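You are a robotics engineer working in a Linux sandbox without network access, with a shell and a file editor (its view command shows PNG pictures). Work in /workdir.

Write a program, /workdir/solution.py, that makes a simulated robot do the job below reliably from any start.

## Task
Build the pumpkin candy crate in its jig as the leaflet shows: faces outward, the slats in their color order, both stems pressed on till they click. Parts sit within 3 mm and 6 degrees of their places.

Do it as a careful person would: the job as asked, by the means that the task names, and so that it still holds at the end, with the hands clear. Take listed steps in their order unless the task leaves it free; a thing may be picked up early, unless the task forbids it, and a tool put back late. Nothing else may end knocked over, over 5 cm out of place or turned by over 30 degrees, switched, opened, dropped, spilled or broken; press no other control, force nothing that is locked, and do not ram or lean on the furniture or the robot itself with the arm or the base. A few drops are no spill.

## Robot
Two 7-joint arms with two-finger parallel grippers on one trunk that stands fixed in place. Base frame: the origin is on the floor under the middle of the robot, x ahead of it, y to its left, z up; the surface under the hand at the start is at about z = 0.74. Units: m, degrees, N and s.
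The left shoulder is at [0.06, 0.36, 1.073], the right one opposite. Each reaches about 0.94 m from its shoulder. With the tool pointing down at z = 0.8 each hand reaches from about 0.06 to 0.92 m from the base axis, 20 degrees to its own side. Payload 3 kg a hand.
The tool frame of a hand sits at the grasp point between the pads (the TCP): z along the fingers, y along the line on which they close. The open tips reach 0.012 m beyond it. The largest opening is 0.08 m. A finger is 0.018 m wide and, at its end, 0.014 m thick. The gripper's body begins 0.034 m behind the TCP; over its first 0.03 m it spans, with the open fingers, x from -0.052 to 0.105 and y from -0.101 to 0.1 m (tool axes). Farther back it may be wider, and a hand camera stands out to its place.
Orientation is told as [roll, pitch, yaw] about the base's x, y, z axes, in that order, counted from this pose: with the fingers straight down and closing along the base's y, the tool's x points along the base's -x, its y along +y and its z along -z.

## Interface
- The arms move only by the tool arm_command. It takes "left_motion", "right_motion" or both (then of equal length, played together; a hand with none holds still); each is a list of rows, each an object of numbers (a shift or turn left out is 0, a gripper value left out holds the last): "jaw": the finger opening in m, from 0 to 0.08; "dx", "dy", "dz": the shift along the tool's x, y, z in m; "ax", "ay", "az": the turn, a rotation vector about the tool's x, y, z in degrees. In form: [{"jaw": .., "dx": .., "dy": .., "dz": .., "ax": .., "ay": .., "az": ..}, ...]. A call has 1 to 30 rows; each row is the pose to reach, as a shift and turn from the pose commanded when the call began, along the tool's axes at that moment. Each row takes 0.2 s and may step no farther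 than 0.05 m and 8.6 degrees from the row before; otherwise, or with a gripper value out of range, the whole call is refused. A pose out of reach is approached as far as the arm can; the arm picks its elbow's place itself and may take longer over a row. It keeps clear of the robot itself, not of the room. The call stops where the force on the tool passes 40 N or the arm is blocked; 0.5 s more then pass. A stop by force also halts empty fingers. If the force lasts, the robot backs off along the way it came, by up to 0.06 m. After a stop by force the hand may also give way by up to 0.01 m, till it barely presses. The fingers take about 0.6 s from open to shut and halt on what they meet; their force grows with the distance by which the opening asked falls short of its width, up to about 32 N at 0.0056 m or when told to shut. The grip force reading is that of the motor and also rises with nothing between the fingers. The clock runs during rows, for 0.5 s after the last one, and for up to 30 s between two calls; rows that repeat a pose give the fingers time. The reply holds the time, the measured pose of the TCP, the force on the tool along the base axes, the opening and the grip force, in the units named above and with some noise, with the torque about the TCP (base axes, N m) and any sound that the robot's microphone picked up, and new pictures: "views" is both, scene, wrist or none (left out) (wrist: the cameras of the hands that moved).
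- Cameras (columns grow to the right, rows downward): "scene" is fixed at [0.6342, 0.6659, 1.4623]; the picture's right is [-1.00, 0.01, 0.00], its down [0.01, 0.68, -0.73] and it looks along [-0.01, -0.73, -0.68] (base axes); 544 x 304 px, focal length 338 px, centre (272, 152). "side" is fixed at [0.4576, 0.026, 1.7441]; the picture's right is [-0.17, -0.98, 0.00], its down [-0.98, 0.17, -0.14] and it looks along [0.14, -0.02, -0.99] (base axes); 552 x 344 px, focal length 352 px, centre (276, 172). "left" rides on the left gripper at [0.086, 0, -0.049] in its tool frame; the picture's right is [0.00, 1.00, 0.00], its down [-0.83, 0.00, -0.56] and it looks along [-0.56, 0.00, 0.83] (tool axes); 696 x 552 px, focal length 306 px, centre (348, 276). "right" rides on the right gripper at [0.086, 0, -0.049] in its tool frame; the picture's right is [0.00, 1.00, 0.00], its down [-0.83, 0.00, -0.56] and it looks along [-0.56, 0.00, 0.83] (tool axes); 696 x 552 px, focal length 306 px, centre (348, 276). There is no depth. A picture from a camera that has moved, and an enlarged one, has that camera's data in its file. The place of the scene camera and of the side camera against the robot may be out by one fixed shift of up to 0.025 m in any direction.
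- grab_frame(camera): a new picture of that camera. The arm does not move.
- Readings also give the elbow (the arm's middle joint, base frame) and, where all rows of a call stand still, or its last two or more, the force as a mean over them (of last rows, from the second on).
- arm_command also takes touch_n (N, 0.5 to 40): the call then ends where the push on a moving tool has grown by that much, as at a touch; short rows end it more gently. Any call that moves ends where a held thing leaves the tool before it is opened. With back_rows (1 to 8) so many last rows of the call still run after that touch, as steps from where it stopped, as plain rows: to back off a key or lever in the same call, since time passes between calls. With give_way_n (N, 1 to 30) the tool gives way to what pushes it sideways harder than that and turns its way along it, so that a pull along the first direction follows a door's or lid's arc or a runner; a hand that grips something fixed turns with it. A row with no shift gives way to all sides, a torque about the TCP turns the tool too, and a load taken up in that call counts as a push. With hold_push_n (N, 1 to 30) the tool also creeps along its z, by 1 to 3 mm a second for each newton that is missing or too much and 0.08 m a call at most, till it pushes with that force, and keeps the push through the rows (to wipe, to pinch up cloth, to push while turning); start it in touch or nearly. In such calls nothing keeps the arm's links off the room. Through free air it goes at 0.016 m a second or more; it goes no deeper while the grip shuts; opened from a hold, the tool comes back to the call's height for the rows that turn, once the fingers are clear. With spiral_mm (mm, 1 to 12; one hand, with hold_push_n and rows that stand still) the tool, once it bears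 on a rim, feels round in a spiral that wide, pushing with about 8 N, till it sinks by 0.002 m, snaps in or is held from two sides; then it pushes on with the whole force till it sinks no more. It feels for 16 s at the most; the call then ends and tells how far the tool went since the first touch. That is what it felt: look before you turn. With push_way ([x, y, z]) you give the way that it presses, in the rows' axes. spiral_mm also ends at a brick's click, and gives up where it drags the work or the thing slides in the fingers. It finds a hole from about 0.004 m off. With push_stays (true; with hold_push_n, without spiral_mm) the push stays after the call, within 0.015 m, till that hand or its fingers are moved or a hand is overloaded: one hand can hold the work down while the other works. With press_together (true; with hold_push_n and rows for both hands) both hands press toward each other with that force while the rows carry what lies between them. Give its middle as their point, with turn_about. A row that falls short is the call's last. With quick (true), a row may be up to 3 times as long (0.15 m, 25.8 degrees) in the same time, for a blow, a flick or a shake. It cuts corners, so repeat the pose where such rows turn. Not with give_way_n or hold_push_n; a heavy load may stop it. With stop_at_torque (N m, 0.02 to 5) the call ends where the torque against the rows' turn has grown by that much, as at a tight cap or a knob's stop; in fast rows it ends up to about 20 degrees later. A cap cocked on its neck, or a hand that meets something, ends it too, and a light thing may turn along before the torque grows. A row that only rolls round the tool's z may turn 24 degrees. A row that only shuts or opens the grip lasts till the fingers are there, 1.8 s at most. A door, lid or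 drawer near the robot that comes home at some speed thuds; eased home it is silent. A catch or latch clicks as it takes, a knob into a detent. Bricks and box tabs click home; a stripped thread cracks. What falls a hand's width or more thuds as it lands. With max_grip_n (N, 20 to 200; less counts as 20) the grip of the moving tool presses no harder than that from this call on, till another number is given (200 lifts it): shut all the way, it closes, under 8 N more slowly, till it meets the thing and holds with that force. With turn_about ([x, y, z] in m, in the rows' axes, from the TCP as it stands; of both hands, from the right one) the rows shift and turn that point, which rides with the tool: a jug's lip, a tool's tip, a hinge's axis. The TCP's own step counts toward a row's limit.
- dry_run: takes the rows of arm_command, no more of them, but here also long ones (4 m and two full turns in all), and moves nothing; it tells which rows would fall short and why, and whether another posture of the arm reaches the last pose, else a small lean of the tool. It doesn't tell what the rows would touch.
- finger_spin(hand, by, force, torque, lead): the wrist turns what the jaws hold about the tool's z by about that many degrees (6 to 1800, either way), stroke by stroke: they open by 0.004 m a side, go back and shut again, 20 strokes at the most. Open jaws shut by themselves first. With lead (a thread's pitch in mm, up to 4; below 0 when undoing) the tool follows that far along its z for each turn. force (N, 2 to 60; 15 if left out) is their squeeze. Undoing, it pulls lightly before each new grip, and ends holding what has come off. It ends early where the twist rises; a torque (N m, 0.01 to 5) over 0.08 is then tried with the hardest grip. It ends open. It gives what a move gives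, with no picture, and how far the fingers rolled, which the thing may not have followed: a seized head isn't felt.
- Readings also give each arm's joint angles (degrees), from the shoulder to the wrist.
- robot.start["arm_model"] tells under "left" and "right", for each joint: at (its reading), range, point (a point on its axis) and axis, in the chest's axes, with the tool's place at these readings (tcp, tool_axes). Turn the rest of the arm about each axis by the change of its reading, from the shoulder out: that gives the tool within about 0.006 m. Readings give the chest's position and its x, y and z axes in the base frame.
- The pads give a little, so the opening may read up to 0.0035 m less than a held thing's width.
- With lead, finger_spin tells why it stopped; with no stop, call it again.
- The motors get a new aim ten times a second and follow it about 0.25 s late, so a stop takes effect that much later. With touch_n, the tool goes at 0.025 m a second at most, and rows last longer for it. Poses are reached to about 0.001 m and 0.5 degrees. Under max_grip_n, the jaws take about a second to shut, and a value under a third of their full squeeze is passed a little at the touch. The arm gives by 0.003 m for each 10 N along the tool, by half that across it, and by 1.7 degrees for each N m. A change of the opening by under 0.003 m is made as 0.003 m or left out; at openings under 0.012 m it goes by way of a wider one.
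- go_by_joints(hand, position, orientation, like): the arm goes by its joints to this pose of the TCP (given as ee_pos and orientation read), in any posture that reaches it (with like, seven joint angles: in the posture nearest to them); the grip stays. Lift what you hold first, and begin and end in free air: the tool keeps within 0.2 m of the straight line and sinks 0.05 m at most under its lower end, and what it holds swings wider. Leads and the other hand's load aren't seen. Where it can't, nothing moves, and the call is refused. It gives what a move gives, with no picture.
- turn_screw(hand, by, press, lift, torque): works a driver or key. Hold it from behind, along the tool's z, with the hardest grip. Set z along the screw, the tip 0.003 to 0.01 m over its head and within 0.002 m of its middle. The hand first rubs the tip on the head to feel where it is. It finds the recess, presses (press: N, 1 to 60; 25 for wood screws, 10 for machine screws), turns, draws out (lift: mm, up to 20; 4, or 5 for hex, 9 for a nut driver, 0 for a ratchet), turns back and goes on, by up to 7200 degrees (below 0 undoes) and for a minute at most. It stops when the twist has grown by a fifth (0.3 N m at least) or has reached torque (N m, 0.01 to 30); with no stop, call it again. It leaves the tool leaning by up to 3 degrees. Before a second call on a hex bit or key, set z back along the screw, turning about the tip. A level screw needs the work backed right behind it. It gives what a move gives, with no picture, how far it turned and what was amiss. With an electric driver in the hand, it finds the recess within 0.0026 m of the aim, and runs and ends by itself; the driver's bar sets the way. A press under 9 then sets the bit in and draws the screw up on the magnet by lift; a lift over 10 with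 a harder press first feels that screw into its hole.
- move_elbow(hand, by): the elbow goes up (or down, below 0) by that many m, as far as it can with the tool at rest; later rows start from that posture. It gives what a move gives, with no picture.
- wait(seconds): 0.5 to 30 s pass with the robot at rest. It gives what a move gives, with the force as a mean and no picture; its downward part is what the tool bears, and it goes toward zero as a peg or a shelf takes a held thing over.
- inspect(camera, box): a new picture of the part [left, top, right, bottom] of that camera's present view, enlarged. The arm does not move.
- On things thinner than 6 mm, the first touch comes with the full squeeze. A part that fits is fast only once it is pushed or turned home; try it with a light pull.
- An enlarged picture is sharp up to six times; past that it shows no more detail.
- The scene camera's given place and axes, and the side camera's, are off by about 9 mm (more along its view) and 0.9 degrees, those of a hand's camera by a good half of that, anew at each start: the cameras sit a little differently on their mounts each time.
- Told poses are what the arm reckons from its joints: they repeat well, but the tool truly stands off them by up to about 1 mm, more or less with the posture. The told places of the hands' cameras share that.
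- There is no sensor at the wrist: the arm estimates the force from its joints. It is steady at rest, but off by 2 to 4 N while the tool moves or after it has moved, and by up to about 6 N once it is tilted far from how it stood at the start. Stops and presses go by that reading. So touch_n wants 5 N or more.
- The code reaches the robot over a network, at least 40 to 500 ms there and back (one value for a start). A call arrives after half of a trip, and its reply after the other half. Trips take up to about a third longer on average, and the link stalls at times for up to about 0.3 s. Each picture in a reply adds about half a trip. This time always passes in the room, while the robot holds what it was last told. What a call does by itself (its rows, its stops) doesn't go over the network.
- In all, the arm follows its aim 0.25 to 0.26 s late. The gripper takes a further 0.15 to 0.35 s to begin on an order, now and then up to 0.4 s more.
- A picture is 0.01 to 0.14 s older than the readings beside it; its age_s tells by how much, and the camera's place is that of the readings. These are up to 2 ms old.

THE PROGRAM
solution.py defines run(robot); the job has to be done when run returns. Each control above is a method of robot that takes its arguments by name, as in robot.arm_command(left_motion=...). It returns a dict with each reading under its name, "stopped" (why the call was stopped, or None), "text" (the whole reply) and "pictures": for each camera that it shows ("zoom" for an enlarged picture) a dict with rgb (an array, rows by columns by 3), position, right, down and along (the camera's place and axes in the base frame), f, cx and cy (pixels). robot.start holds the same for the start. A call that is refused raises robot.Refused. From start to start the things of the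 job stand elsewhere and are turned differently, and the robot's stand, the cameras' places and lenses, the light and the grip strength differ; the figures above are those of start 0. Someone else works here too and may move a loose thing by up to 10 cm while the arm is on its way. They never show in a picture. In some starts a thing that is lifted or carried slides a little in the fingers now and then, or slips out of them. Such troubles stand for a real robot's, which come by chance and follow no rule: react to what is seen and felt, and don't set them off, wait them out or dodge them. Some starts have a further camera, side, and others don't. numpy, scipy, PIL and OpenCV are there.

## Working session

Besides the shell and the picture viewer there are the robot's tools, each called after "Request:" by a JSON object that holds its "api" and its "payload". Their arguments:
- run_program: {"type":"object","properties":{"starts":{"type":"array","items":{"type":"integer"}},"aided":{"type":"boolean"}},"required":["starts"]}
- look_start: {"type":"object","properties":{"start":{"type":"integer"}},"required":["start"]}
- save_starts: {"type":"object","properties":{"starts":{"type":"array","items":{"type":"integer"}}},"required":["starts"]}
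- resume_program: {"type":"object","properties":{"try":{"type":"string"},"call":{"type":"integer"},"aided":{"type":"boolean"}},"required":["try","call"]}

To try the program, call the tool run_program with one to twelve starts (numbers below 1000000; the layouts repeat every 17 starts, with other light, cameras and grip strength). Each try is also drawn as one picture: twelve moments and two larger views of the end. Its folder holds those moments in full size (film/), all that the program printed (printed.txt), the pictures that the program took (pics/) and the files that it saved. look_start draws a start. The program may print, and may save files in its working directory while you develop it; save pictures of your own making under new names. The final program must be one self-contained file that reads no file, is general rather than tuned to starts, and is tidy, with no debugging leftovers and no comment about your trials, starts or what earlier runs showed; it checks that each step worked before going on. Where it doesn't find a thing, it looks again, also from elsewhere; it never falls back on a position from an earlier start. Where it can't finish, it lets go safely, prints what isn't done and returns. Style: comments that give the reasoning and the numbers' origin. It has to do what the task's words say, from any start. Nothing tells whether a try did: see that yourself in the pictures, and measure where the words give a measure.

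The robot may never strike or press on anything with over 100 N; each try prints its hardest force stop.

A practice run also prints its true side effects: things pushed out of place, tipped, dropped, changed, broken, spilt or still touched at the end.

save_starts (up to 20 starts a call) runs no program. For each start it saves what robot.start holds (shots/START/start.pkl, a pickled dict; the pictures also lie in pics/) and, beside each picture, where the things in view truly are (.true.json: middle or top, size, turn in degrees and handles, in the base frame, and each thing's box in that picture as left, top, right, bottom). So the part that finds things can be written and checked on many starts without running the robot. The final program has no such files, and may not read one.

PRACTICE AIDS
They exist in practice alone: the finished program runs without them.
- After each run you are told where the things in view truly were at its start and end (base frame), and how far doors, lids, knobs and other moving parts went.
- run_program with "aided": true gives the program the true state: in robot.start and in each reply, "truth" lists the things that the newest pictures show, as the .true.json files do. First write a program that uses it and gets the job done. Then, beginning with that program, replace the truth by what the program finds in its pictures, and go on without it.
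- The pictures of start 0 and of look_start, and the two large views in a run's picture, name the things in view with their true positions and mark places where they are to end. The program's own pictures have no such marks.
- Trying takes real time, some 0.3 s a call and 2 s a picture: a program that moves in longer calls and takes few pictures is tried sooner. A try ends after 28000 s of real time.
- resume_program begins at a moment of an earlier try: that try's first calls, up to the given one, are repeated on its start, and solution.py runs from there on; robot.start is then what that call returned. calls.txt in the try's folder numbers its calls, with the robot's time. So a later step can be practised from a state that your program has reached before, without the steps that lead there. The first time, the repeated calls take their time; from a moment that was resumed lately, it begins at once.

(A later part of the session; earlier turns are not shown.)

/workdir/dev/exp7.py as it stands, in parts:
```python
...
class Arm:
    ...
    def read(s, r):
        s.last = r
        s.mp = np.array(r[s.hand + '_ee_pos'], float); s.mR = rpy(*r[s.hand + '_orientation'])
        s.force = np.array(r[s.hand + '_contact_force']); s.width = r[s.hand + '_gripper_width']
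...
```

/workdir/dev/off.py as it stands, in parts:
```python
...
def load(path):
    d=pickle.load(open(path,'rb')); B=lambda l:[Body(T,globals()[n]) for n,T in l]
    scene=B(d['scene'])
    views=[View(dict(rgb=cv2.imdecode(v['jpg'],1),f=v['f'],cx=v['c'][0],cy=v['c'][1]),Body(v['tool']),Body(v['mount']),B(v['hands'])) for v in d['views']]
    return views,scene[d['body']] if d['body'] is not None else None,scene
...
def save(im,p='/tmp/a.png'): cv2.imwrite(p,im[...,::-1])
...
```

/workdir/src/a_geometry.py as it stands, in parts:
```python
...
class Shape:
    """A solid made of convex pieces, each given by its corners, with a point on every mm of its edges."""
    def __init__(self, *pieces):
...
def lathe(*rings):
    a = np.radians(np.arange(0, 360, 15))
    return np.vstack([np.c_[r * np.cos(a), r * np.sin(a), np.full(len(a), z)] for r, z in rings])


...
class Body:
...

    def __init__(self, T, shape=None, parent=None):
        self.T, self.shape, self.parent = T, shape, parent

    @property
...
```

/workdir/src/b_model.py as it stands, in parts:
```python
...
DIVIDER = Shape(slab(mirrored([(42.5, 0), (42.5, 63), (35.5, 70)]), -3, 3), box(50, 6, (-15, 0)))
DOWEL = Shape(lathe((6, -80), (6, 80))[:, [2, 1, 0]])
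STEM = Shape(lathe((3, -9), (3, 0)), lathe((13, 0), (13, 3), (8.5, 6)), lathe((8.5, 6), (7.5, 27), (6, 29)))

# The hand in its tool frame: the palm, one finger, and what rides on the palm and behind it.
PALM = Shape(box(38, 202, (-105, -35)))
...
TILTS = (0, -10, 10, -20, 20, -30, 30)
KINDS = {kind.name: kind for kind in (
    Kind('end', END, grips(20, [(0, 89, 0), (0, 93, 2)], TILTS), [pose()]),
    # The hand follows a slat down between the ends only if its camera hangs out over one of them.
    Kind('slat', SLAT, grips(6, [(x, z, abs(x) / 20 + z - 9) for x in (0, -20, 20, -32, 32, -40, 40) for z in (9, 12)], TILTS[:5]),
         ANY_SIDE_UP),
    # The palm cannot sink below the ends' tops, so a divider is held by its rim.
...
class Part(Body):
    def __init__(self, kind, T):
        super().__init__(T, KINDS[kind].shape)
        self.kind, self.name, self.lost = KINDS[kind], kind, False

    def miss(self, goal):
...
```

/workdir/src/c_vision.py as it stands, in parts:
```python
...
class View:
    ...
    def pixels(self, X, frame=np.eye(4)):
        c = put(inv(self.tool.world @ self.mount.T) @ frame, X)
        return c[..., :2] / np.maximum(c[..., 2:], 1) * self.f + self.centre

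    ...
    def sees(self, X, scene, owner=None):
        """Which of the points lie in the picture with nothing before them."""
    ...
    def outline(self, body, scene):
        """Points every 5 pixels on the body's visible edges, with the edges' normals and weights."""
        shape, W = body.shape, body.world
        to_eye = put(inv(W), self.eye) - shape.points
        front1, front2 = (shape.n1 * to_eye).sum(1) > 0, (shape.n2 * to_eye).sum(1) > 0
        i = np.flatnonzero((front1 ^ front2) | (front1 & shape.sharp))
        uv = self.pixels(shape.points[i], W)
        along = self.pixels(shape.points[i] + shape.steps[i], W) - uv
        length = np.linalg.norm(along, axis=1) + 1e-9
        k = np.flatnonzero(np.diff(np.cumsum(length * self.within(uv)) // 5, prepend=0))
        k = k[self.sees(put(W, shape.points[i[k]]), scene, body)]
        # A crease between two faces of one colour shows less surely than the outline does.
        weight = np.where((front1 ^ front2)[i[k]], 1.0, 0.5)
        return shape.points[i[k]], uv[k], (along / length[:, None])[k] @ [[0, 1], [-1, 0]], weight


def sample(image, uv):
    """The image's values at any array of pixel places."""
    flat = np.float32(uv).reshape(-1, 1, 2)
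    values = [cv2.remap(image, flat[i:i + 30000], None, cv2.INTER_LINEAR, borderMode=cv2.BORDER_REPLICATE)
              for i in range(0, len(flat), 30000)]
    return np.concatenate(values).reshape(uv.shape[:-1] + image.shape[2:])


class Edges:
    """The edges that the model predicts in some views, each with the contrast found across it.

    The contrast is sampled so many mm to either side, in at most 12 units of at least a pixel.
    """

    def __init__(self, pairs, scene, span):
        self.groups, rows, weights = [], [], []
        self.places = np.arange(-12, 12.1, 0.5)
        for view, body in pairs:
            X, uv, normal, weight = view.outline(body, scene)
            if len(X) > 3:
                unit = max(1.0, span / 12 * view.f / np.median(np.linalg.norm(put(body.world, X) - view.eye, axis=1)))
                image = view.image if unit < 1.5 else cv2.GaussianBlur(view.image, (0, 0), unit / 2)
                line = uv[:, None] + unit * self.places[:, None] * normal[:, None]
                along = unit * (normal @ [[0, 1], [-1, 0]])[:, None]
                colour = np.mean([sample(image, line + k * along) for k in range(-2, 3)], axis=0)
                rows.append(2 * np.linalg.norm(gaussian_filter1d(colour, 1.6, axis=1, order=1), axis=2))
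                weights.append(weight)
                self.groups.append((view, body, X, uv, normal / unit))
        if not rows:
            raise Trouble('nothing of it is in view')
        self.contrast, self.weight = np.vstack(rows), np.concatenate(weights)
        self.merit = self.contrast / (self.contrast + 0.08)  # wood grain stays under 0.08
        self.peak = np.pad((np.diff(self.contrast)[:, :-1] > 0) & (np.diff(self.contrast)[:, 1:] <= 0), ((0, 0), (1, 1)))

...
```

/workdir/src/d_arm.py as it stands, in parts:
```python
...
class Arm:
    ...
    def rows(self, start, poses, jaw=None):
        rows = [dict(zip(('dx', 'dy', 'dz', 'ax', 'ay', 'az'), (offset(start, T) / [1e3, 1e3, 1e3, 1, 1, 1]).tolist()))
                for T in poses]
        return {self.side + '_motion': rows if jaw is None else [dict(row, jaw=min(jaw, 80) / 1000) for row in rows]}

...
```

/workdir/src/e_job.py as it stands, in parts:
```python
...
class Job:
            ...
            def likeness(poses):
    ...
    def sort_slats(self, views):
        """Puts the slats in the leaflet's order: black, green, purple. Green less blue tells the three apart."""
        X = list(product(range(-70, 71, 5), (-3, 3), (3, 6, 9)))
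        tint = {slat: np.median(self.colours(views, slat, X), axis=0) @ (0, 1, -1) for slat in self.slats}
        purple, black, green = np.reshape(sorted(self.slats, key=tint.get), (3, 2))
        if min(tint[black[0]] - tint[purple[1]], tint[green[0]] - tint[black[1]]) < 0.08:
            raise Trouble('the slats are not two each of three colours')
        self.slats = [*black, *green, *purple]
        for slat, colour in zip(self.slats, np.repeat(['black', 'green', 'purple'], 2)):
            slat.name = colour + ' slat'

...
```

```bash
cd /workdir; python3 - <<'E'
s=open('src/c_vision.py').read()
s=s.replace('''        """Points every 5 pixels on the body's visible edges, with the edges' normals and weights."""''','''        """Points every 5 pixels on the body's visible edges, their pixels, outward normals and weights."""''')
s=s.replace('''        # A crease between two faces of one colour shows less surely than the outline does.
        weight = np.where((front1 ^ front2)[i[k]], 1.0, 0.5)
        return shape.points[i[k]], uv[k], (along / length[:, None])[k] @ [[0, 1], [-1, 0]], weight
''','''        i, uv, normal = i[k], uv[k], (along / length[:, None])[k] @ [[0, 1], [-1, 0]]
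        outward = self.pixels(shape.points[i] + shape.n1[i] + shape.n2[i], W) - uv
        normal[(normal * outward).sum(1) < 0] *= -1
        # A crease between two faces of one colour shows less surely than the outline does.
        return shape.points[i], uv, normal, np.where((front1 ^ front2)[i], 1.0, 0.5)
''')
s=s.replace('''class Edges:''','''def likeness(colour, tint):
    """How well colours (as logarithms) match a tint, from 0 to 1. Shade and gloss make a tint paler."""
    chroma = colour[..., ::2] - colour[..., 1:2]
    depth = (chroma @ tint / np.dot(tint, tint)).clip(0.6, 1.4)
    return np.exp(-0.5 * ((chroma - depth[..., None] * tint) ** 2).sum(-1) / 0.1 ** 2)


class Edges:''')
s=s.replace("self.groups, rows, weights = [], [], []","self.groups, rows, weights, owned = [], [], [], []")
s=s.replace('''                weights.append(weight)
''','''                # An edge counts fully only where the body's own colour lies just inside it.
                inside = colour[:, (np.arange(len(self.places)) - 4).clip(0)]
                owned.append(np.ones_like(rows[-1]) if body.tint is None else 0.15 + 0.85 * likeness(inside, body.tint))
                weights.append(weight)
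''')
s=s.replace("self.merit = self.contrast / (self.contrast + 0.08)  # wood","self.merit = np.vstack(owned) * self.contrast / (self.contrast + 0.08)  # wood")
open('src/c_vision.py','w').write(s)
s=open('src/a_geometry.py').read()
s=s.replace('''    def __init__(self, T, shape=None, parent=None):
        self.T, self.shape, self.parent = T, shape, parent
''','''    def __init__(self, T, shape=None, parent=None):
        self.T, self.shape, self.parent, self.tint = T, shape, parent, None
''')
open('src/a_geometry.py','w').write(s)
s=open('src/b_model.py').read()
s=s.replace("DOWEL = Shape(lathe((6, -80), (6, 80))[:, [2, 1, 0]])","DOWEL = Shape(lathe((5, -80), (6, -79), (6, 79), (5, 80))[:, [2, 1, 0]])")
s=s.replace('''# The hand in its tool frame''','''# The paints and woods, as the logarithms of red over green and of blue over green.
TINTS = {'end': (0.64, -0.62), 'divider': (0.17, -0.24), 'dowel': (0.25, -0.41), 'stem': (-0.2, -0.5),
         'black slat': (0.14, -0.15), 'green slat': (-0.15, -0.52), 'purple slat': (0.31, 0.26)}

# The hand in its tool frame''')
s=s.replace('''        self.kind, self.name, self.lost = KINDS[kind], kind, False
''','''        self.kind, self.lost = KINDS[kind], False
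        self.call(kind)

    def call(self, name):
        self.name, self.tint = name, TINTS.get(name)
''')
s=s.replace("(0, -20, 20, -32, 32, -40, 40) for z in (9, 12)], TILTS[:5])","(0, -20, 20, -32, 32, -41, 41) for z in (9, 12)],\n                             range(-20, 21, 5))")
open('src/b_model.py','w').write(s)
s=open('src/e_job.py').read()
s=s.replace("slat.name = colour + ' slat'","slat.call(colour + ' slat')")
open('src/e_job.py','w').write(s)
E
cat > /tmp/p.py <<'E'
exec(open('dev/off.py').read())
ims=[]
for st in (10,2,5,1):
    V=[]
    for n in (2,3,4):
        v,b,S=load(f'runs/011_start{st}/v00{n}.pkl'); V+=v
    t=time.time()
    g=np.stack(np.meshgrid(np.arange(-300,240,3.),np.arange(-450,450,3.),indexing='ij'),-1).reshape(-1,2)
    z=np.where((abs(g[:,0]+50)<160)&(abs(g[:,1])<330),-10,-19); X=np.c_[g,z]
    tot=np.zeros(len(X)); cnt=np.zeros(len(X))
    for v in V:
        L=cv2.GaussianBlur(likeness(cv2.GaussianBlur(v.image,(0,0),1),TINTS['stem']).astype(np.float32),(0,0),2)
        ok=v.sees(X,S); tot+=ok*sample(L,v.pixels(X)); cnt+=ok
    m=(tot/(cnt+.5)).reshape(180,300); print(st,time.time()-t,m.max(),X[m.argmax()])
    im=np.stack([m*255,m*255,cnt.reshape(m.shape)*12],-1).clip(0,255).astype(np.uint8)[::-1,::-1]
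    ims.append(cv2.resize(im,None,fx=2.3,fy=2.3))
    if st==1: pic=np.hstack([cv2.resize(V[k].rgb[::-1,::-1],(345,276)) for k in (1,6,8,9)])
save(np.vstack([np.hstack(ims[:2]),np.hstack(ims[2:]),pic]))
E
python3 /tmp/p.py
```

```text
10 6.029687404632568 0.8719871671576249 [-111. -135.  -10.]
2 5.016119003295898 0.8715021359293085 [-108. -132.  -10.]
5 5.617199420928955 0.8696311258134388 [ -66. -132.  -10.]
1 5.92465353012085 0.8605343659718832 [ 165. -129.  -19.]
```

View /tmp/a.png

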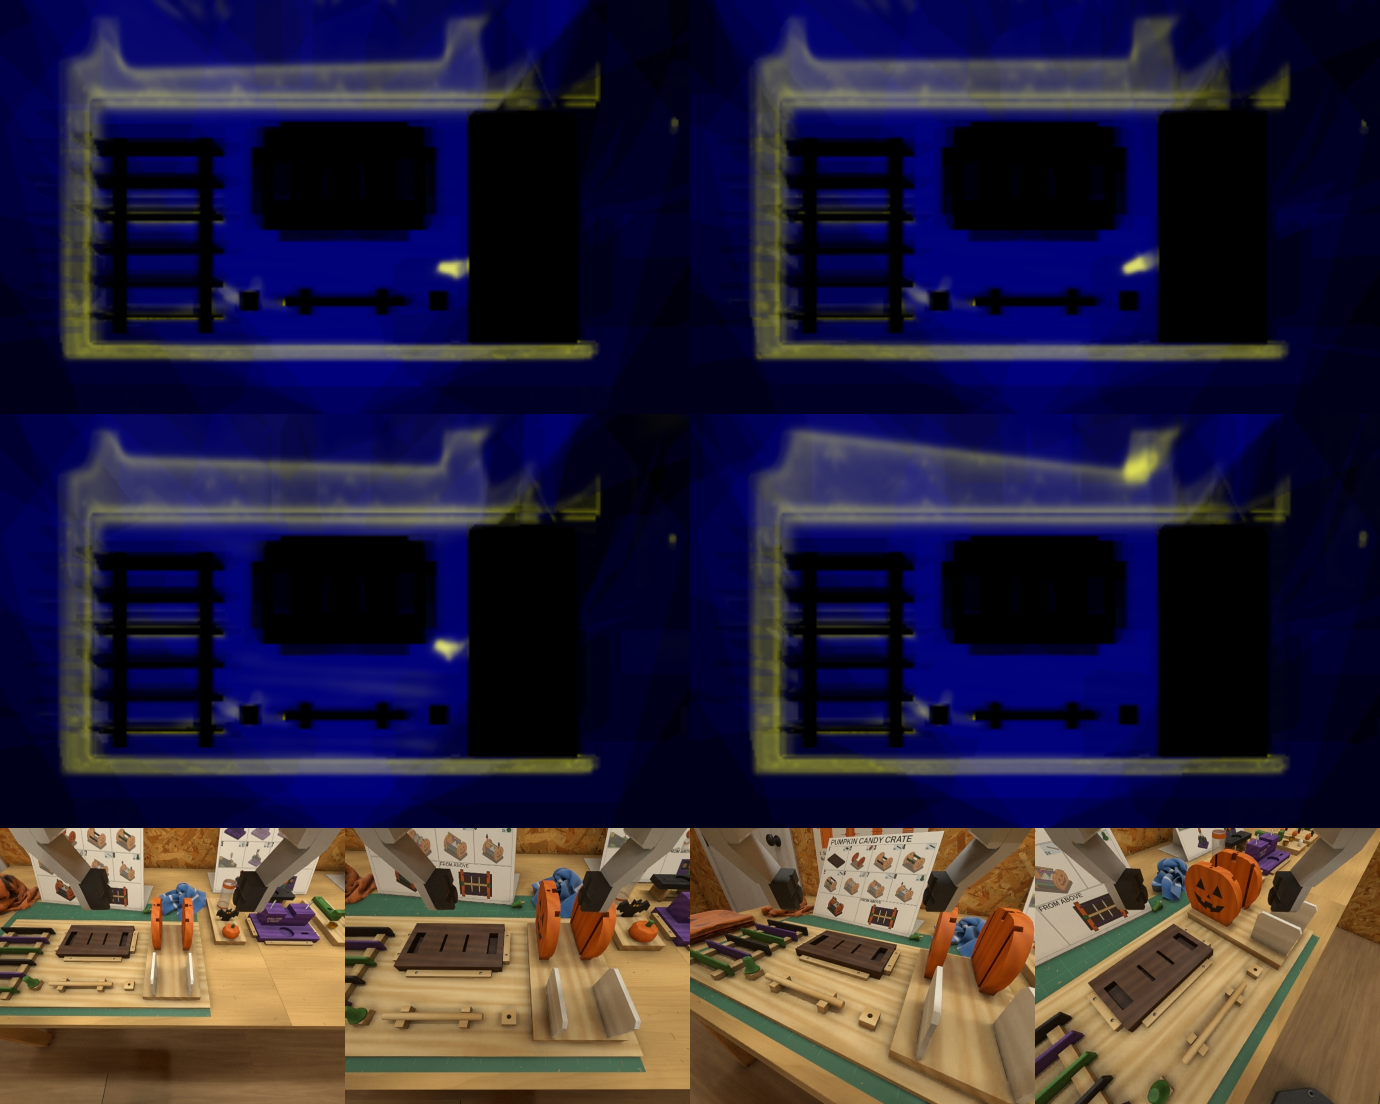

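```bash
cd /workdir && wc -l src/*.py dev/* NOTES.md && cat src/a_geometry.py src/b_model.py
```

```text
  158 src/a_geometry.py
  103 src/b_model.py
  170 src/c_vision.py
  137 src/d_arm.py
  341 src/e_job.py
    5 dev/build.sh
   88 dev/dbg.py
   80 dev/exp7.py
   53 dev/head0.py
   48 dev/lib0.py
   27 dev/m1.py
   35 dev/m2.py
    8 dev/m3.py
    6 dev/m4.py
   22 dev/mont.py
   31 dev/off.py
  168 dev/vis0.py
   36 NOTES.md
 1516 total
"""Builds the pumpkin candy crate in its jig.

The program keeps a model of the kit and fits its edges to the hand cameras' pictures. Each part
is picked by whichever hand and grip has room, lined up over its seat under both cameras, lowered,
and looked at again before the next one is begun.

Lengths are in mm and angles in degrees. Places are in the kit's frame: its origin is the middle
of the crate floor's top, y runs along the floor toward the slat rails, and z is up.
"""
from dataclasses import dataclass, field
from itertools import product

import cv2
import numpy as np
from scipy.ndimage import gaussian_filter1d
from scipy.spatial import ConvexHull
from scipy.spatial.transform import Rotation

RNG = np.random.default_rng(0)


class Trouble(Exception):
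    """A step did not come out as it should."""


# ---------------------------------------------------------------- poses and shapes

def pose(x=0.0, y=0.0, z=0.0, roll=0.0, pitch=0.0, yaw=0.0):
    T = np.eye(4)
    T[:3, :3] = Rotation.from_euler('xyz', [roll, pitch, yaw], degrees=True).as_matrix()
    T[:3, 3] = x, y, z
    return T


def nudge(v):
    """The pose (or poses) of a shift followed by a rotation vector."""
    v = np.asarray(v, float)
    T = np.tile(np.eye(4), v.shape[:-1] + (1, 1))
    T[..., :3, :3] = Rotation.from_rotvec(v[..., 3:], degrees=True).as_matrix()
    T[..., :3, 3] = v[..., :3]
    return T


def offset(A, B):
    """The shift and rotation vector that lead from pose A to pose B, in A's axes."""
    D = inv(A) @ B
    return np.r_[D[:3, 3], Rotation.from_matrix(D[:3, :3]).as_rotvec(degrees=True)]


def apart(A, B):
    """The distance and the angle between two poses."""
    return np.linalg.norm(offset(A, B).reshape(2, 3), axis=1)


def raised(T, height):
    T = T.copy()
    T[2, 3] += height
    return T


def put(T, X):
    return np.asarray(X) @ T[:3, :3].T + T[:3, 3]


inv = np.linalg.inv


class Shape:
    """A solid made of convex pieces, each given by its corners, with a point on every mm of its edges."""

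    def __init__(self, *pieces):
        self.planes, rows = [], []
        for corners in pieces:
            hull = ConvexHull(corners)
            self.planes.append(np.unique(hull.equations.round(5), axis=0))
            for i, k in product(range(len(hull.simplices)), range(3)):
                j = hull.neighbors[i, k]
                sides = hull.equations[[i, j], :3]
                if i < j and sides[0] @ sides[1] < 0.9999:
                    a, b = corners[np.delete(hull.simplices[i], k)]
                    n = int(np.ceil(np.linalg.norm(b - a)))
                    rows += [np.r_[a + (s + 0.5) / n * (b - a), (b - a) / n, sides.ravel()] for s in range(n)]
        rows = np.array(rows)
        X, _, n1, n2 = np.split(rows, 4, axis=1)
        # Where two pieces meet flush, the solid goes on past one face only: that is no edge.
        inside = [self.distance(X + 0.3 * way) < 0 for way in (n1 - n2, n2 - n1, n1 + n2)]
        seam = (inside[0] ^ inside[1]) & ~inside[2]
        # Facets of a round surface meet at under 30 degrees; they show only as its outline.
        sharp = (n1 * n2).sum(1) < 0.85
        self.sharp = sharp[~(seam & sharp)]
        self.points, self.steps, self.n1, self.n2 = np.split(rows[~(seam & sharp)], 4, axis=1)
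        self.corners = np.vstack(pieces)
        self.low, self.high = self.corners.min(0), self.corners.max(0)

    def distance(self, X):
        """At least how far the points are outside the solid; below 0 inside."""
        return np.min([(X @ P[:, :3].T + P[:, 3]).max(1) for P in self.planes], axis=0)

    def hides(self, X, eye, swell):
        """Whether the solid, swollen by so much, stands between each point and the eye."""
        hit = np.zeros(len(X), bool)
        for P in self.planes:
            a, b = X @ P[:, :3].T + P[:, 3] - swell, P[:, :3] @ eye + P[:, 3] - swell
            t = a / np.where(a == b, 1e-9, a - b)
            enters = np.where(a > 0, np.where(b < 0, t, 2), 0).max(1)
            leaves = np.where((a <= 0) & (b > 0), t, 1).min(1)
            hit |= enters < leaves
        return hit


def box(*sizes):
    """Corners of a box; each size is a (from, to) pair, or a length about the origin."""
    return np.array(list(product(*[(-v / 2, v / 2) if np.isscalar(v) else v for v in sizes])), float)


def slab(outline, y0, y1):
    return np.array([(x, y, z) for x, z in outline for y in (y0, y1)], float)


def lathe(*rings):
    a = np.radians(np.arange(0, 360, 15))
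    return np.vstack([np.c_[r * np.cos(a), r * np.sin(a), np.full(len(a), z)] for r, z in rings])


def mirrored(outline):
    return outline + [(-x, z) for x, z in outline]


class Body:
    """A frame, with or without a shape, that may ride on another one."""

    def __init__(self, T, shape=None, parent=None):
        self.T, self.shape, self.parent, self.tint = T, shape, parent, None

    @property
    def world(self):
        return self.T if self.parent is None else self.parent.world @ self.T

    def ride_on(self, parent):
        self.T, self.parent = self.world if parent is None else inv(parent.world) @ self.world, parent


def clearance(these, those, enough=30.0):
    """The narrowest gap between two sets of bodies. Convex solids first meet at an edge of one of them."""
    gap = enough
    for a, b in product(these, those):
        D = inv(b.world) @ a.world
        for T, probe, solid in ((D, a.shape, b.shape), (inv(D), b.shape, a.shape)):
            C = put(T, probe.corners)
            if np.maximum(C.min(0) - solid.high, solid.low - C.max(0)).max() > gap:
                break
            X = put(T, probe.points[::3])
            X = X[np.maximum(X - solid.high, solid.low - X).max(1) < gap]
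            if len(X):
                gap = min(gap, solid.distance(X).min())
    return gap


# ---------------------------------------------------------------- the kit and the hands
# Sizes are measured from calibrated close-up pictures, to about 0.3 mm where parts mate.

DOWN = pose(pitch=180)  # the tool with its fingers straight down, closing along y
BOARD_Z, TABLE_Z = -20, -29
AHEAD = np.array([750, 0, 769])  # in the robot's frame: amid its work space, as high as the floor's top

# The floor has a mortise for each end and a slot for each divider: (y, half width, half length).
HOLES = [(-82, 10.5, 30.5), (-24, 3.4, 25.4), (24, 3.4, 25.4), (82, 10.5, 30.5)]
BRIDGES = np.reshape([-105] + [y + s * w for y, w, _ in HOLES for s in (-1, 1)] + [105], (-1, 2))
FLOOR = Shape(*[box(124, span, (-20, 0)) for span in BRIDGES],
              *[box(sorted((s * l, s * 62)), (y - w, y + w), (-20, 0)) for y, w, l in HOLES for s in (-1, 1)])
BOARD = Shape(box((-210, 110), 660, (TABLE_Z, BOARD_Z)))
RACK = Shape(box((-209, 83), (-304.5, -160.5), (BOARD_Z, -2)))
CLEATS = Shape(box(153, 164, (BOARD_Z, -8)), box(86, 239, (BOARD_Z, -8)))
RAILS = Shape(*[box((-196, 56), (y - 9, y + 9), (BOARD_Z, -7)) for y in (179, 291)])
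RESTS = Shape(*[box((-172, -140), (y - 7, y + 7), (BOARD_Z, -3)) for y in (-50, 50)],
              *[box((-167, -143), (y - 12, y + 12), (BOARD_Z, -7)) for y in (-122, 122)])
TABLE = Shape(box((-330, 400), 1400, (TABLE_Z - 30, TABLE_Z)))

# An end stands on its shoulder with its face toward +y. Its back has two grooves for the slats
# and a notch for the dowel, all 9 deep; its top has the stem's hole.
PUMPKIN = [(58, 0), (69, 26), (73.4, 39.5), (74.8, 54), (72.8, 70), (67.5, 82.5), (59.7, 93.8), (51.4, 101),
           (44.6, 106), (34, 110), (20, 112), (6.4, 112)]
END = Shape(slab(mirrored(PUMPKIN), -1, 10), box(60, 20, (-15, 0)), box(12.8, (-10, -1), (0, 98.5)),
            *[slab([(s * x, z) for x, z in piece], -10, -1) for s in (-1, 1)
              for piece in (PUMPKIN[:8] + [(51.4, 0)], PUMPKIN[8:] + [(6.4, 0), (44.6, 0)])])
STEM_HOLE = pose(0, 4.5, 112)
SLAT = Shape(np.vstack([box(160, 6, 24), box(158, 4, 26)]))
DIVIDER = Shape(slab(mirrored([(42.5, 0), (42.5, 63), (35.5, 70)]), -3, 3), box(50, 6, (-15, 0)))
DOWEL = Shape(lathe((5, -80), (6, -79), (6, 79), (5, 80))[:, [2, 1, 0]])
STEM = Shape(lathe((3, -9), (3, 0)), lathe((13, 0), (13, 3), (8.5, 6)), lathe((8.5, 6), (7.5, 27), (6, 29)))

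# The paints and woods, as the logarithms of red over green and of blue over green.
TINTS = {'end': (0.64, -0.62), 'divider': (0.17, -0.24), 'dowel': (0.25, -0.41), 'stem': (-0.2, -0.5),
         'black slat': (0.14, -0.15), 'green slat': (-0.15, -0.52), 'purple slat': (0.31, 0.26)}

# The hand in its tool frame: the palm, one finger, and what rides on the palm and behind it.
PALM = Shape(box(38, 202, (-105, -35)))
FINGER = Shape(np.vstack([box(18, (0, 14), (11, 12)), box(21, (0, 25), (-35, -20))]))
WRIST = Shape(box((-52, -19), 32, (-80, -45)),
              slab([(71, -63), (97, -50), (109, -69), (85, -82)], -15, 15),
              slab([(19, -93), (19, -101), (80, -69), (80, -77)], -6, 6),
              lathe((31, -92), (31, -108)), lathe((44, -108), (60, -125), (60, -260)))
MOUNT = pose(86, 0, -49, roll=-34.2, yaw=90)  # the hand camera, before it is calibrated


@dataclass
class Grip:
    """A way to hold a part: the tool's pose on it, the width between the pads, and how unwelcome it is."""
    T: np.ndarray
    width: float
    cost: float


def grips(width, spots, tilts, frame=np.eye(4)):
    """Grips that close along the frame's y at the (x, z, cost) spots, with the camera on either side."""
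    return [Grip(frame @ pose(x, 0, z, pitch=tilt) @ pose(yaw=yaw) @ DOWN, width, cost + 0.1 * abs(tilt))
            for (x, z, cost), tilt, yaw in product(spots, tilts, (0, 180))]


@dataclass
class Kind:
    name: str
    shape: Shape
    grips: list
    turns: list  # the turns after which the part is the same as before


HALF_TURN = [pose(), pose(yaw=180)]
ANY_SIDE_UP = HALF_TURN + [pose(roll=180), pose(pitch=180)]
TILTS = (0, -10, 10, -20, 20, -30, 30)
KINDS = {kind.name: kind for kind in (
    Kind('end', END, grips(20, [(0, 89, 0), (0, 93, 2)], TILTS), [pose()]),
    # The hand follows a slat down between the ends only if its camera hangs out over one of them.
    Kind('slat', SLAT, grips(6, [(x, z, abs(x) / 20 + z - 9) for x in (0, -20, 20, -32, 32, -41, 41) for z in (9, 12)],
                             range(-20, 21, 5)),
         ANY_SIDE_UP),
    # The palm cannot sink below the ends' tops, so a divider is held by its rim.
    Kind('divider', DIVIDER, grips(6, [(x, 73, abs(x) / 20) for x in (0, -12, 12, -22, 22)], TILTS[:5]), HALF_TURN),
    Kind('dowel', DOWEL, grips(12, [(x, 1, abs(x) / 10) for x in (0, -25, 25)], TILTS), HALF_TURN),
    Kind('stem', STEM, grips(23, [(0, 21, 0)], TILTS[:3]), [pose(yaw=a) for a in range(0, 360, 30)]))}


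class Part(Body):
    def __init__(self, kind, T):
        super().__init__(T, KINDS[kind].shape)
        self.kind, self.lost = KINDS[kind], False
        self.call(kind)

    def call(self, name):
        self.name, self.tint = name, TINTS.get(name)

    def miss(self, goal):
        """How far the corners that go in first, the lowest ones, are from where they would be at the goal."""
        there = put(goal, self.shape.corners)
        return (put(self.world, self.shape.corners) - there)[there[:, 2] < there[:, 2].min() + 1.5]

    def sits(self, goal):
        """Whether it is at the goal, with something in hand on the task's 3 mm and 6 degrees."""
        return np.abs(self.miss(goal)).max() < 2.5 and apart(self.world, goal)[1] < 5
```

```bash
cd /workdir && cat src/c_vision.py src/d_arm.py
```

```text
# ---------------------------------------------------------------- pictures

class View:
    """A picture, the tool and the mount that carried its camera, and the hands that stood in its way."""

    def __init__(self, picture, tool, mount, hands):
        self.tool, self.mount, self.hands, self.rgb = tool, mount, hands, picture['rgb']
        self.f, self.centre = picture['f'], np.array([picture['cx'], picture['cy']]) - 0.5
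        self.size = np.array(self.rgb.shape[1::-1])
        # In logarithms an edge is as strong in shade as in light; the 25 keeps dark grain down.
        self.image = np.log(self.rgb.astype(np.float32) + 25)

    @property
    def eye(self):
        return put(self.tool.world, self.mount.T[:3, 3])

    def pixels(self, X, frame=np.eye(4)):
        c = put(inv(self.tool.world @ self.mount.T) @ frame, X)
        return c[..., :2] / np.maximum(c[..., 2:], 1) * self.f + self.centre

    def within(self, uv):
        return ((uv > 4) & (uv < self.size - 5)).all(-1)

    def sees(self, X, scene, owner=None):
        """Which of the points lie in the picture with nothing before them."""
        seen = self.within(self.pixels(X))
        # An edge that rests on another body still shows: it is tested from 3 mm nearer the eye.
        nearer = X + 3 * (self.eye - X) / np.linalg.norm(self.eye - X, axis=1, keepdims=True)
        for body in scene + self.hands:
            back, k = inv(body.world), np.flatnonzero(seen)
            tested, swell = (X, -0.2) if body is owner else (nearer, 0.3)
            seen[k] = ~body.shape.hides(put(back, tested[k]), put(back, self.eye), swell)
        return seen

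    def outline(self, body, scene):
        """Points every 5 pixels on the body's visible edges, their pixels, outward normals and weights."""
        shape, W = body.shape, body.world
        to_eye = put(inv(W), self.eye) - shape.points
        front1, front2 = (shape.n1 * to_eye).sum(1) > 0, (shape.n2 * to_eye).sum(1) > 0
        i = np.flatnonzero((front1 ^ front2) | (front1 & shape.sharp))
        uv = self.pixels(shape.points[i], W)
        along = self.pixels(shape.points[i] + shape.steps[i], W) - uv
        length = np.linalg.norm(along, axis=1) + 1e-9
        k = np.flatnonzero(np.diff(np.cumsum(length * self.within(uv)) // 5, prepend=0))
        k = k[self.sees(put(W, shape.points[i[k]]), scene, body)]
        i, uv, normal = i[k], uv[k], (along / length[:, None])[k] @ [[0, 1], [-1, 0]]
        outward = self.pixels(shape.points[i] + shape.n1[i] + shape.n2[i], W) - uv
        normal[(normal * outward).sum(1) < 0] *= -1
        # A crease between two faces of one colour shows less surely than the outline does.
        return shape.points[i], uv, normal, np.where((front1 ^ front2)[i], 1.0, 0.5)


def sample(image, uv):
    """The image's values at any array of pixel places."""
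    flat = np.float32(uv).reshape(-1, 1, 2)
    values = [cv2.remap(image, flat[i:i + 30000], None, cv2.INTER_LINEAR, borderMode=cv2.BORDER_REPLICATE)
              for i in range(0, len(flat), 30000)]
    return np.concatenate(values).reshape(uv.shape[:-1] + image.shape[2:])


def likeness(colour, tint):
    """How well colours (as logarithms) match a tint, from 0 to 1. Shade and gloss make a tint paler."""
    chroma = colour[..., ::2] - colour[..., 1:2]
    depth = (chroma @ tint / np.dot(tint, tint)).clip(0.6, 1.4)
    return np.exp(-0.5 * ((chroma - depth[..., None] * tint) ** 2).sum(-1) / 0.1 ** 2)


class Edges:
    """The edges that the model predicts in some views, each with the contrast found across it.

    The contrast is sampled so many mm to either side, in at most 12 units of at least a pixel.
    """

    def __init__(self, pairs, scene, span):
        self.groups, rows, weights, owned = [], [], [], []
        self.places = np.arange(-12, 12.1, 0.5)
        for view, body in pairs:
            X, uv, normal, weight = view.outline(body, scene)
            if len(X) > 3:
                unit = max(1.0, span / 12 * view.f / np.median(np.linalg.norm(put(body.world, X) - view.eye, axis=1)))
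                image = view.image if unit < 1.5 else cv2.GaussianBlur(view.image, (0, 0), unit / 2)
                line = uv[:, None] + unit * self.places[:, None] * normal[:, None]
                along = unit * (normal @ [[0, 1], [-1, 0]])[:, None]
                colour = np.mean([sample(image, line + k * along) for k in range(-2, 3)], axis=0)
                rows.append(2 * np.linalg.norm(gaussian_filter1d(colour, 1.6, axis=1, order=1), axis=2))
                # An edge counts fully only where the body's own colour lies just inside it.
                inside = colour[:, (np.arange(len(self.places)) - 4).clip(0)]
                owned.append(np.ones_like(rows[-1]) if body.tint is None else 0.15 + 0.85 * likeness(inside, body.tint))
                weights.append(weight)
                self.groups.append((view, body, X, uv, normal / unit))
        if not rows:
            raise Trouble('nothing of it is in view')
        self.contrast, self.weight = np.vstack(rows), np.concatenate(weights)
        self.merit = np.vstack(owned) * self.contrast / (self.contrast + 0.08)  # wood grain stays under 0.08
        self.peak = np.pad((np.diff(self.contrast)[:, :-1] > 0) & (np.diff(self.contrast)[:, 1:] <= 0), ((0, 0), (1, 1)))

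    def moved(self):
        """How far each edge has moved across itself since it was sampled."""
        return np.concatenate([((view.pixels(X, body.world) - uv) * n).sum(1) for view, body, X, uv, n in self.groups])

    def nearest(self, guess, tolerance):
        """The place of the likeliest edge near each guess, and how far to trust it."""
        closeness = np.exp(-0.5 * ((self.places - guess[:, None]) / (1.5 * tolerance)) ** 2)
        row, k = np.arange(len(guess)), (self.peak * self.merit * closeness).argmax(1).clip(1, len(self.places) - 2)
        a, b, c = (self.contrast[row, k + d] for d in (-1, 0, 1))
        found = self.places[k] + 0.25 * np.clip((a - c) / np.minimum(a - 2 * b + c, -1e-9), -1, 1)
        return found, self.merit[row, k] * self.peak[row, k] / (1 + ((found - guess) / tolerance) ** 2) ** 2

    def search(self, slopes, start):
        """The step from the start, in standard deviations, that lays most edges on contrast (cross-entropy search)."""
        rows = RNG.permutation(len(slopes))[:600]
        weight = self.weight[rows] / self.weight[rows].sum()
        step, spread = -start, np.eye(len(start))
        for blur in (4, 3, 3, 2, 2, 1.5, 1, 1):
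            gain = gaussian_filter1d(self.merit[rows], blur, axis=1)
            gain -= gain.mean(1, keepdims=True)
            gain[:, [0, -1]] = 0
            trials = RNG.multivariate_normal(step, spread, 1500, method='cholesky')
            at = np.rint(2 * (trials @ slopes[rows].T + 12)).astype(int).clip(0, len(self.places) - 1)
            score = gain[np.arange(len(rows)), at] @ weight - 0.001 * ((start + trials) ** 2).sum(1)
            best = trials[np.argsort(-score)[:60]]
            step, spread = best.mean(0), 0.3 * spread + 0.7 * np.atleast_2d(np.cov(best.T))
        return step


def fit(pairs, free, scene, spans):
    """Moves the free frames till the edges of the bodies lie on those in the views paired with them.

    free gives each frame's six standard deviations, in its own axes. There is one pass for each
    span (mm to either side of an edge); a span of 0 only polishes.
    """
    starts = {frame: frame.T for frame in free}
    sigma = np.concatenate(list(free.values()))
    axes = np.diag(sigma)[sigma > 0]

    def place(q):
        for frame, D in zip(free, nudge((q @ axes).reshape(-1, 6))):
            frame.T = starts[frame] @ D

    q = np.zeros(len(axes))
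    for span in spans:
        edges = Edges(pairs, scene, span)
        slopes = []
        for probe in 1e-3 * np.eye(len(q)):
            place(q + probe)
            slopes.append(edges.moved() / 1e-3)
        slopes = np.transpose(slopes)
        step = edges.search(slopes, q) if span else np.zeros(len(q))
        for tolerance in (2, 1.5, 1.2, 1, 0.8):
            found, trust = edges.nearest(slopes @ step, tolerance)
            weighted = slopes.T * (trust * edges.weight)
            step = np.linalg.solve(weighted @ slopes + np.eye(len(q)), weighted @ found - q)
        q = q + step
        place(q)


def support(views, body, scene):
    """How well the pictures bear out the body's edges, from 0 to 1."""
    edges = Edges([(view, body) for view in views], scene, 0)
    return np.average(edges.nearest(np.zeros(len(edges.weight)), 2)[1], weights=edges.weight)


def hunt(score, poses, spread, rounds):
    """Breeds the best-scoring poses, with ever less scatter, and gives them best first."""
    for k in range(rounds):
        best = poses[np.argsort(-score(poses))[:200]]
        poses = np.vstack([best, best.repeat(9, 0) @ nudge(RNG.normal(size=(1800, 6)) * spread * 0.75 ** k)])
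    return poses[np.argsort(-score(poses))]


# ---------------------------------------------------------------- the arms

def hand(tool, opening):
    """The bodies of a hand on this frame: two fingers, the palm, the wrist."""
    return [Body(pose(yaw=yaw) @ pose(y=opening / 2), FINGER, tool) for yaw in (0, 180)] + [
        Body(np.eye(4), shape, tool) for shape in (PALM, WRIST)]


def aimed(target, heading, slope, distance):
    """The tool's pose whose camera looks at the target from so far, toward the heading and down the slope."""
    camera = pose(*target, yaw=heading) @ pose(pitch=slope - 55.8) @ DOWN @ pose(roll=-34.2, yaw=90)
    return camera @ pose(z=-distance) @ inv(MOUNT)


class Arm:
    """One arm with its hand and camera. Every move is reckoned from where the tool was last seen to be."""

    def __init__(self, robot, side, stand):
        self.robot, self.side, self.stand = robot, side, stand
        self.sign = 1 if side == 'left' else -1
        start = robot.start
        shoulder = np.array(start['chest position']) + start['arm_model'][side]['point'][0] @ np.array(start['chest axes'])
        self.shoulder = 1000 * shoulder - AHEAD
        self.lens, self.mount = start['pictures'][side], Body(MOUNT)
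        self.tool, self.load = Body(np.eye(4)), None
        self.note(start)

    def note(self, reply):
        """Takes in a reply's readings. The tool rides on the told pose, offset by what the pictures last showed."""
        told = pose(*(1000 * np.array(reply[self.side + '_ee_pos']) - AHEAD), *reply[self.side + '_orientation']) @ DOWN
        self.tool = Body(self.tool.T, parent=Body(told, parent=self.stand))
        self.opening = 1000 * reply[self.side + '_gripper_width']
        self.force = np.array(reply.get(self.side + '_mean force', reply[self.side + '_contact_force']))
        self.heard = reply.get('heard')
        if self.load:
            self.load.parent = self.tool

    def hand(self):
        return hand(self.tool, self.opening)

    def slack(self, T):
        """How much farther the arm could stretch with the tool at T.

        By the arm model the last joint crosses 207 behind the TCP, the wrist lies 88 beside
        that, and the arm is 719 long from shoulder to wrist.
        """
        x, y, z = put(inv(T) @ self.stand.T, self.shoulder)
        return 719 - np.hypot(np.hypot(x, y) - 88, z + 207)

    def lean_and_yaw(self, T):
        """Splits the tool's orientation into a lean off the vertical and a yaw on the last joint's range."""
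        lean = Rotation.align_vectors([T[:3, 2]], [[0, 0, -1]])[0]
        level = lean.as_matrix().T @ T[:3, :3] @ DOWN[:3, :3]
        x, y, _ = T[:3, 3] - put(self.stand.T, self.shoulder)
        # The last joint stands mid-range with the hand turned 45 inward of the arm's heading.
        middle = np.degrees(np.arctan2(y, x)) - 45 * self.sign
        turned = (np.degrees(np.arctan2(level[1, 0], level[0, 0])) - middle + 180) % 360 - 180
        return lean.as_rotvec(degrees=True), middle + turned, abs(turned)

    def line(self, A, B, step=40, turn=8):
        """The poses on the straight way from A to B, no more than a step and a turn apart."""
        a, b = (np.r_[T[:3, 3], lean, yaw] for T in (A, B) for lean, yaw, _ in [self.lean_and_yaw(T)])
        angle = np.linalg.norm((b - a)[3:6]) + abs((b - a)[6])
        n = int(np.ceil(max(np.linalg.norm((b - a)[:3]) / step, angle / turn, 1e-3)))
        return [nudge(v[:6]) @ pose(yaw=v[6]) @ DOWN for v in np.linspace(a, b, n + 1)[1:]]

    def rows(self, start, poses, jaw=None):
        rows = [dict(zip(('dx', 'dy', 'dz', 'ax', 'ay', 'az'), (offset(start, T) / [1e3, 1e3, 1e3, 1, 1, 1]).tolist()))
                for T in poses]
        return {self.side + '_motion': rows if jaw is None else [dict(row, jaw=min(jaw, 80) / 1000) for row in rows]}

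    def reaches(self, *poses):
        """Asks the robot whether the arm could pass through these poses in turn."""
        way = [T for A, B in zip((self.tool.world,) + poses, poses) for T in self.line(A, B, 400, 60)]
        return not any('fall short' in key for key in self.robot.dry_run(**self.rows(self.tool.world, way[:30])))

    def follow(self, poses, jaw=None, touch=None):
        """Runs through the poses and lets the arm settle. Tells whether a touch of so many N cut that short."""
        poses = [self.tool.world] + poses + poses[-1:] * 3
        guard = {'touch_n': touch} if touch else {}
        for i in range(0, len(poses) - 1, 22):  # 22 rows keep a call's turn under half a circle
            reply = self.robot.arm_command(**self.rows(poses[i], poses[i + 1:i + 23], jaw), **guard)
            self.note(reply)
            stopped = reply['stopped'] or ''
            if self.load and ('left the tool' in stopped or self.opening < 2):
                self.load.lost = True
                self.unload()
                raise Trouble('it slipped from the fingers')
            if touch and 'as was asked' in stopped:
                return True
            if stopped or any('out of reach' in key for key in reply):
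                raise Trouble(f'the {self.side} arm did not get there: {stopped or "out of reach"}')
        return False

    def move(self, T, step=20, **options):
        return self.follow(self.line(self.tool.world, T, step), **options)

    def set_jaws(self, opening):
        self.follow([self.tool.world] * 2, jaw=opening)

    def unload(self):
        if self.load:
            self.load.ride_on(None)
        self.load = None

    def travel(self, goal, obstacles, jaw=None):
        """Goes up, across and down to the goal, no higher than it takes to keep 12 mm from everything."""
        start, ghost = self.tool.world, Body(np.eye(4))
        moving = hand(ghost, max(self.opening, jaw or 0))
        if self.load:
            moving.append(Body(self.load.T, self.load.shape, ghost))

        def free(T):
            ghost.T = T
            return self.slack(T) > 2 and clearance(moving, obstacles, 12) >= 12

        for back, top in product((0, 80, 160), np.arange(min(start[2, 3], goal[2, 3]), 420, 15)):
            corners = [raised(T, max(0, top - T[2, 3])) for T in (start, goal)]
            if back:  # a way round, nearer to the robot
                corners[1:1] = [pose(x=-back) @ T for T in corners]
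            legs = list(zip([start] + corners, corners + [goal]))
            if all(map(free, corners)) and all(free(T) for A, B in legs[1:-1] for T in self.line(A, B, 15)):
                step = 20 if self.load else 40
                self.follow([T for A, B in legs for T in self.line(A, B, step)], jaw)
                return
        raise Trouble(f'there is no free way for the {self.side} hand')

    def picture(self, points, hands):
        """A picture enlarged to the points, up to the six times that stay sharp."""
        whole = View(self.lens, self.tool, self.mount, [])
        uv = whole.pixels(points).clip(0, whole.size)
        size = whole.size * np.clip((np.ptp(uv, axis=0) / whole.size).max(), 1 / 6, 1)
        corner = ((uv.min(0) + uv.max(0) - size) / 2).clip(0, whole.size - size)
        reply = self.robot.inspect(camera=self.side, box=[round(v) for v in np.r_[corner, corner + size]])
        return View(reply['pictures']['zoom'], self.tool, self.mount, hands)
```

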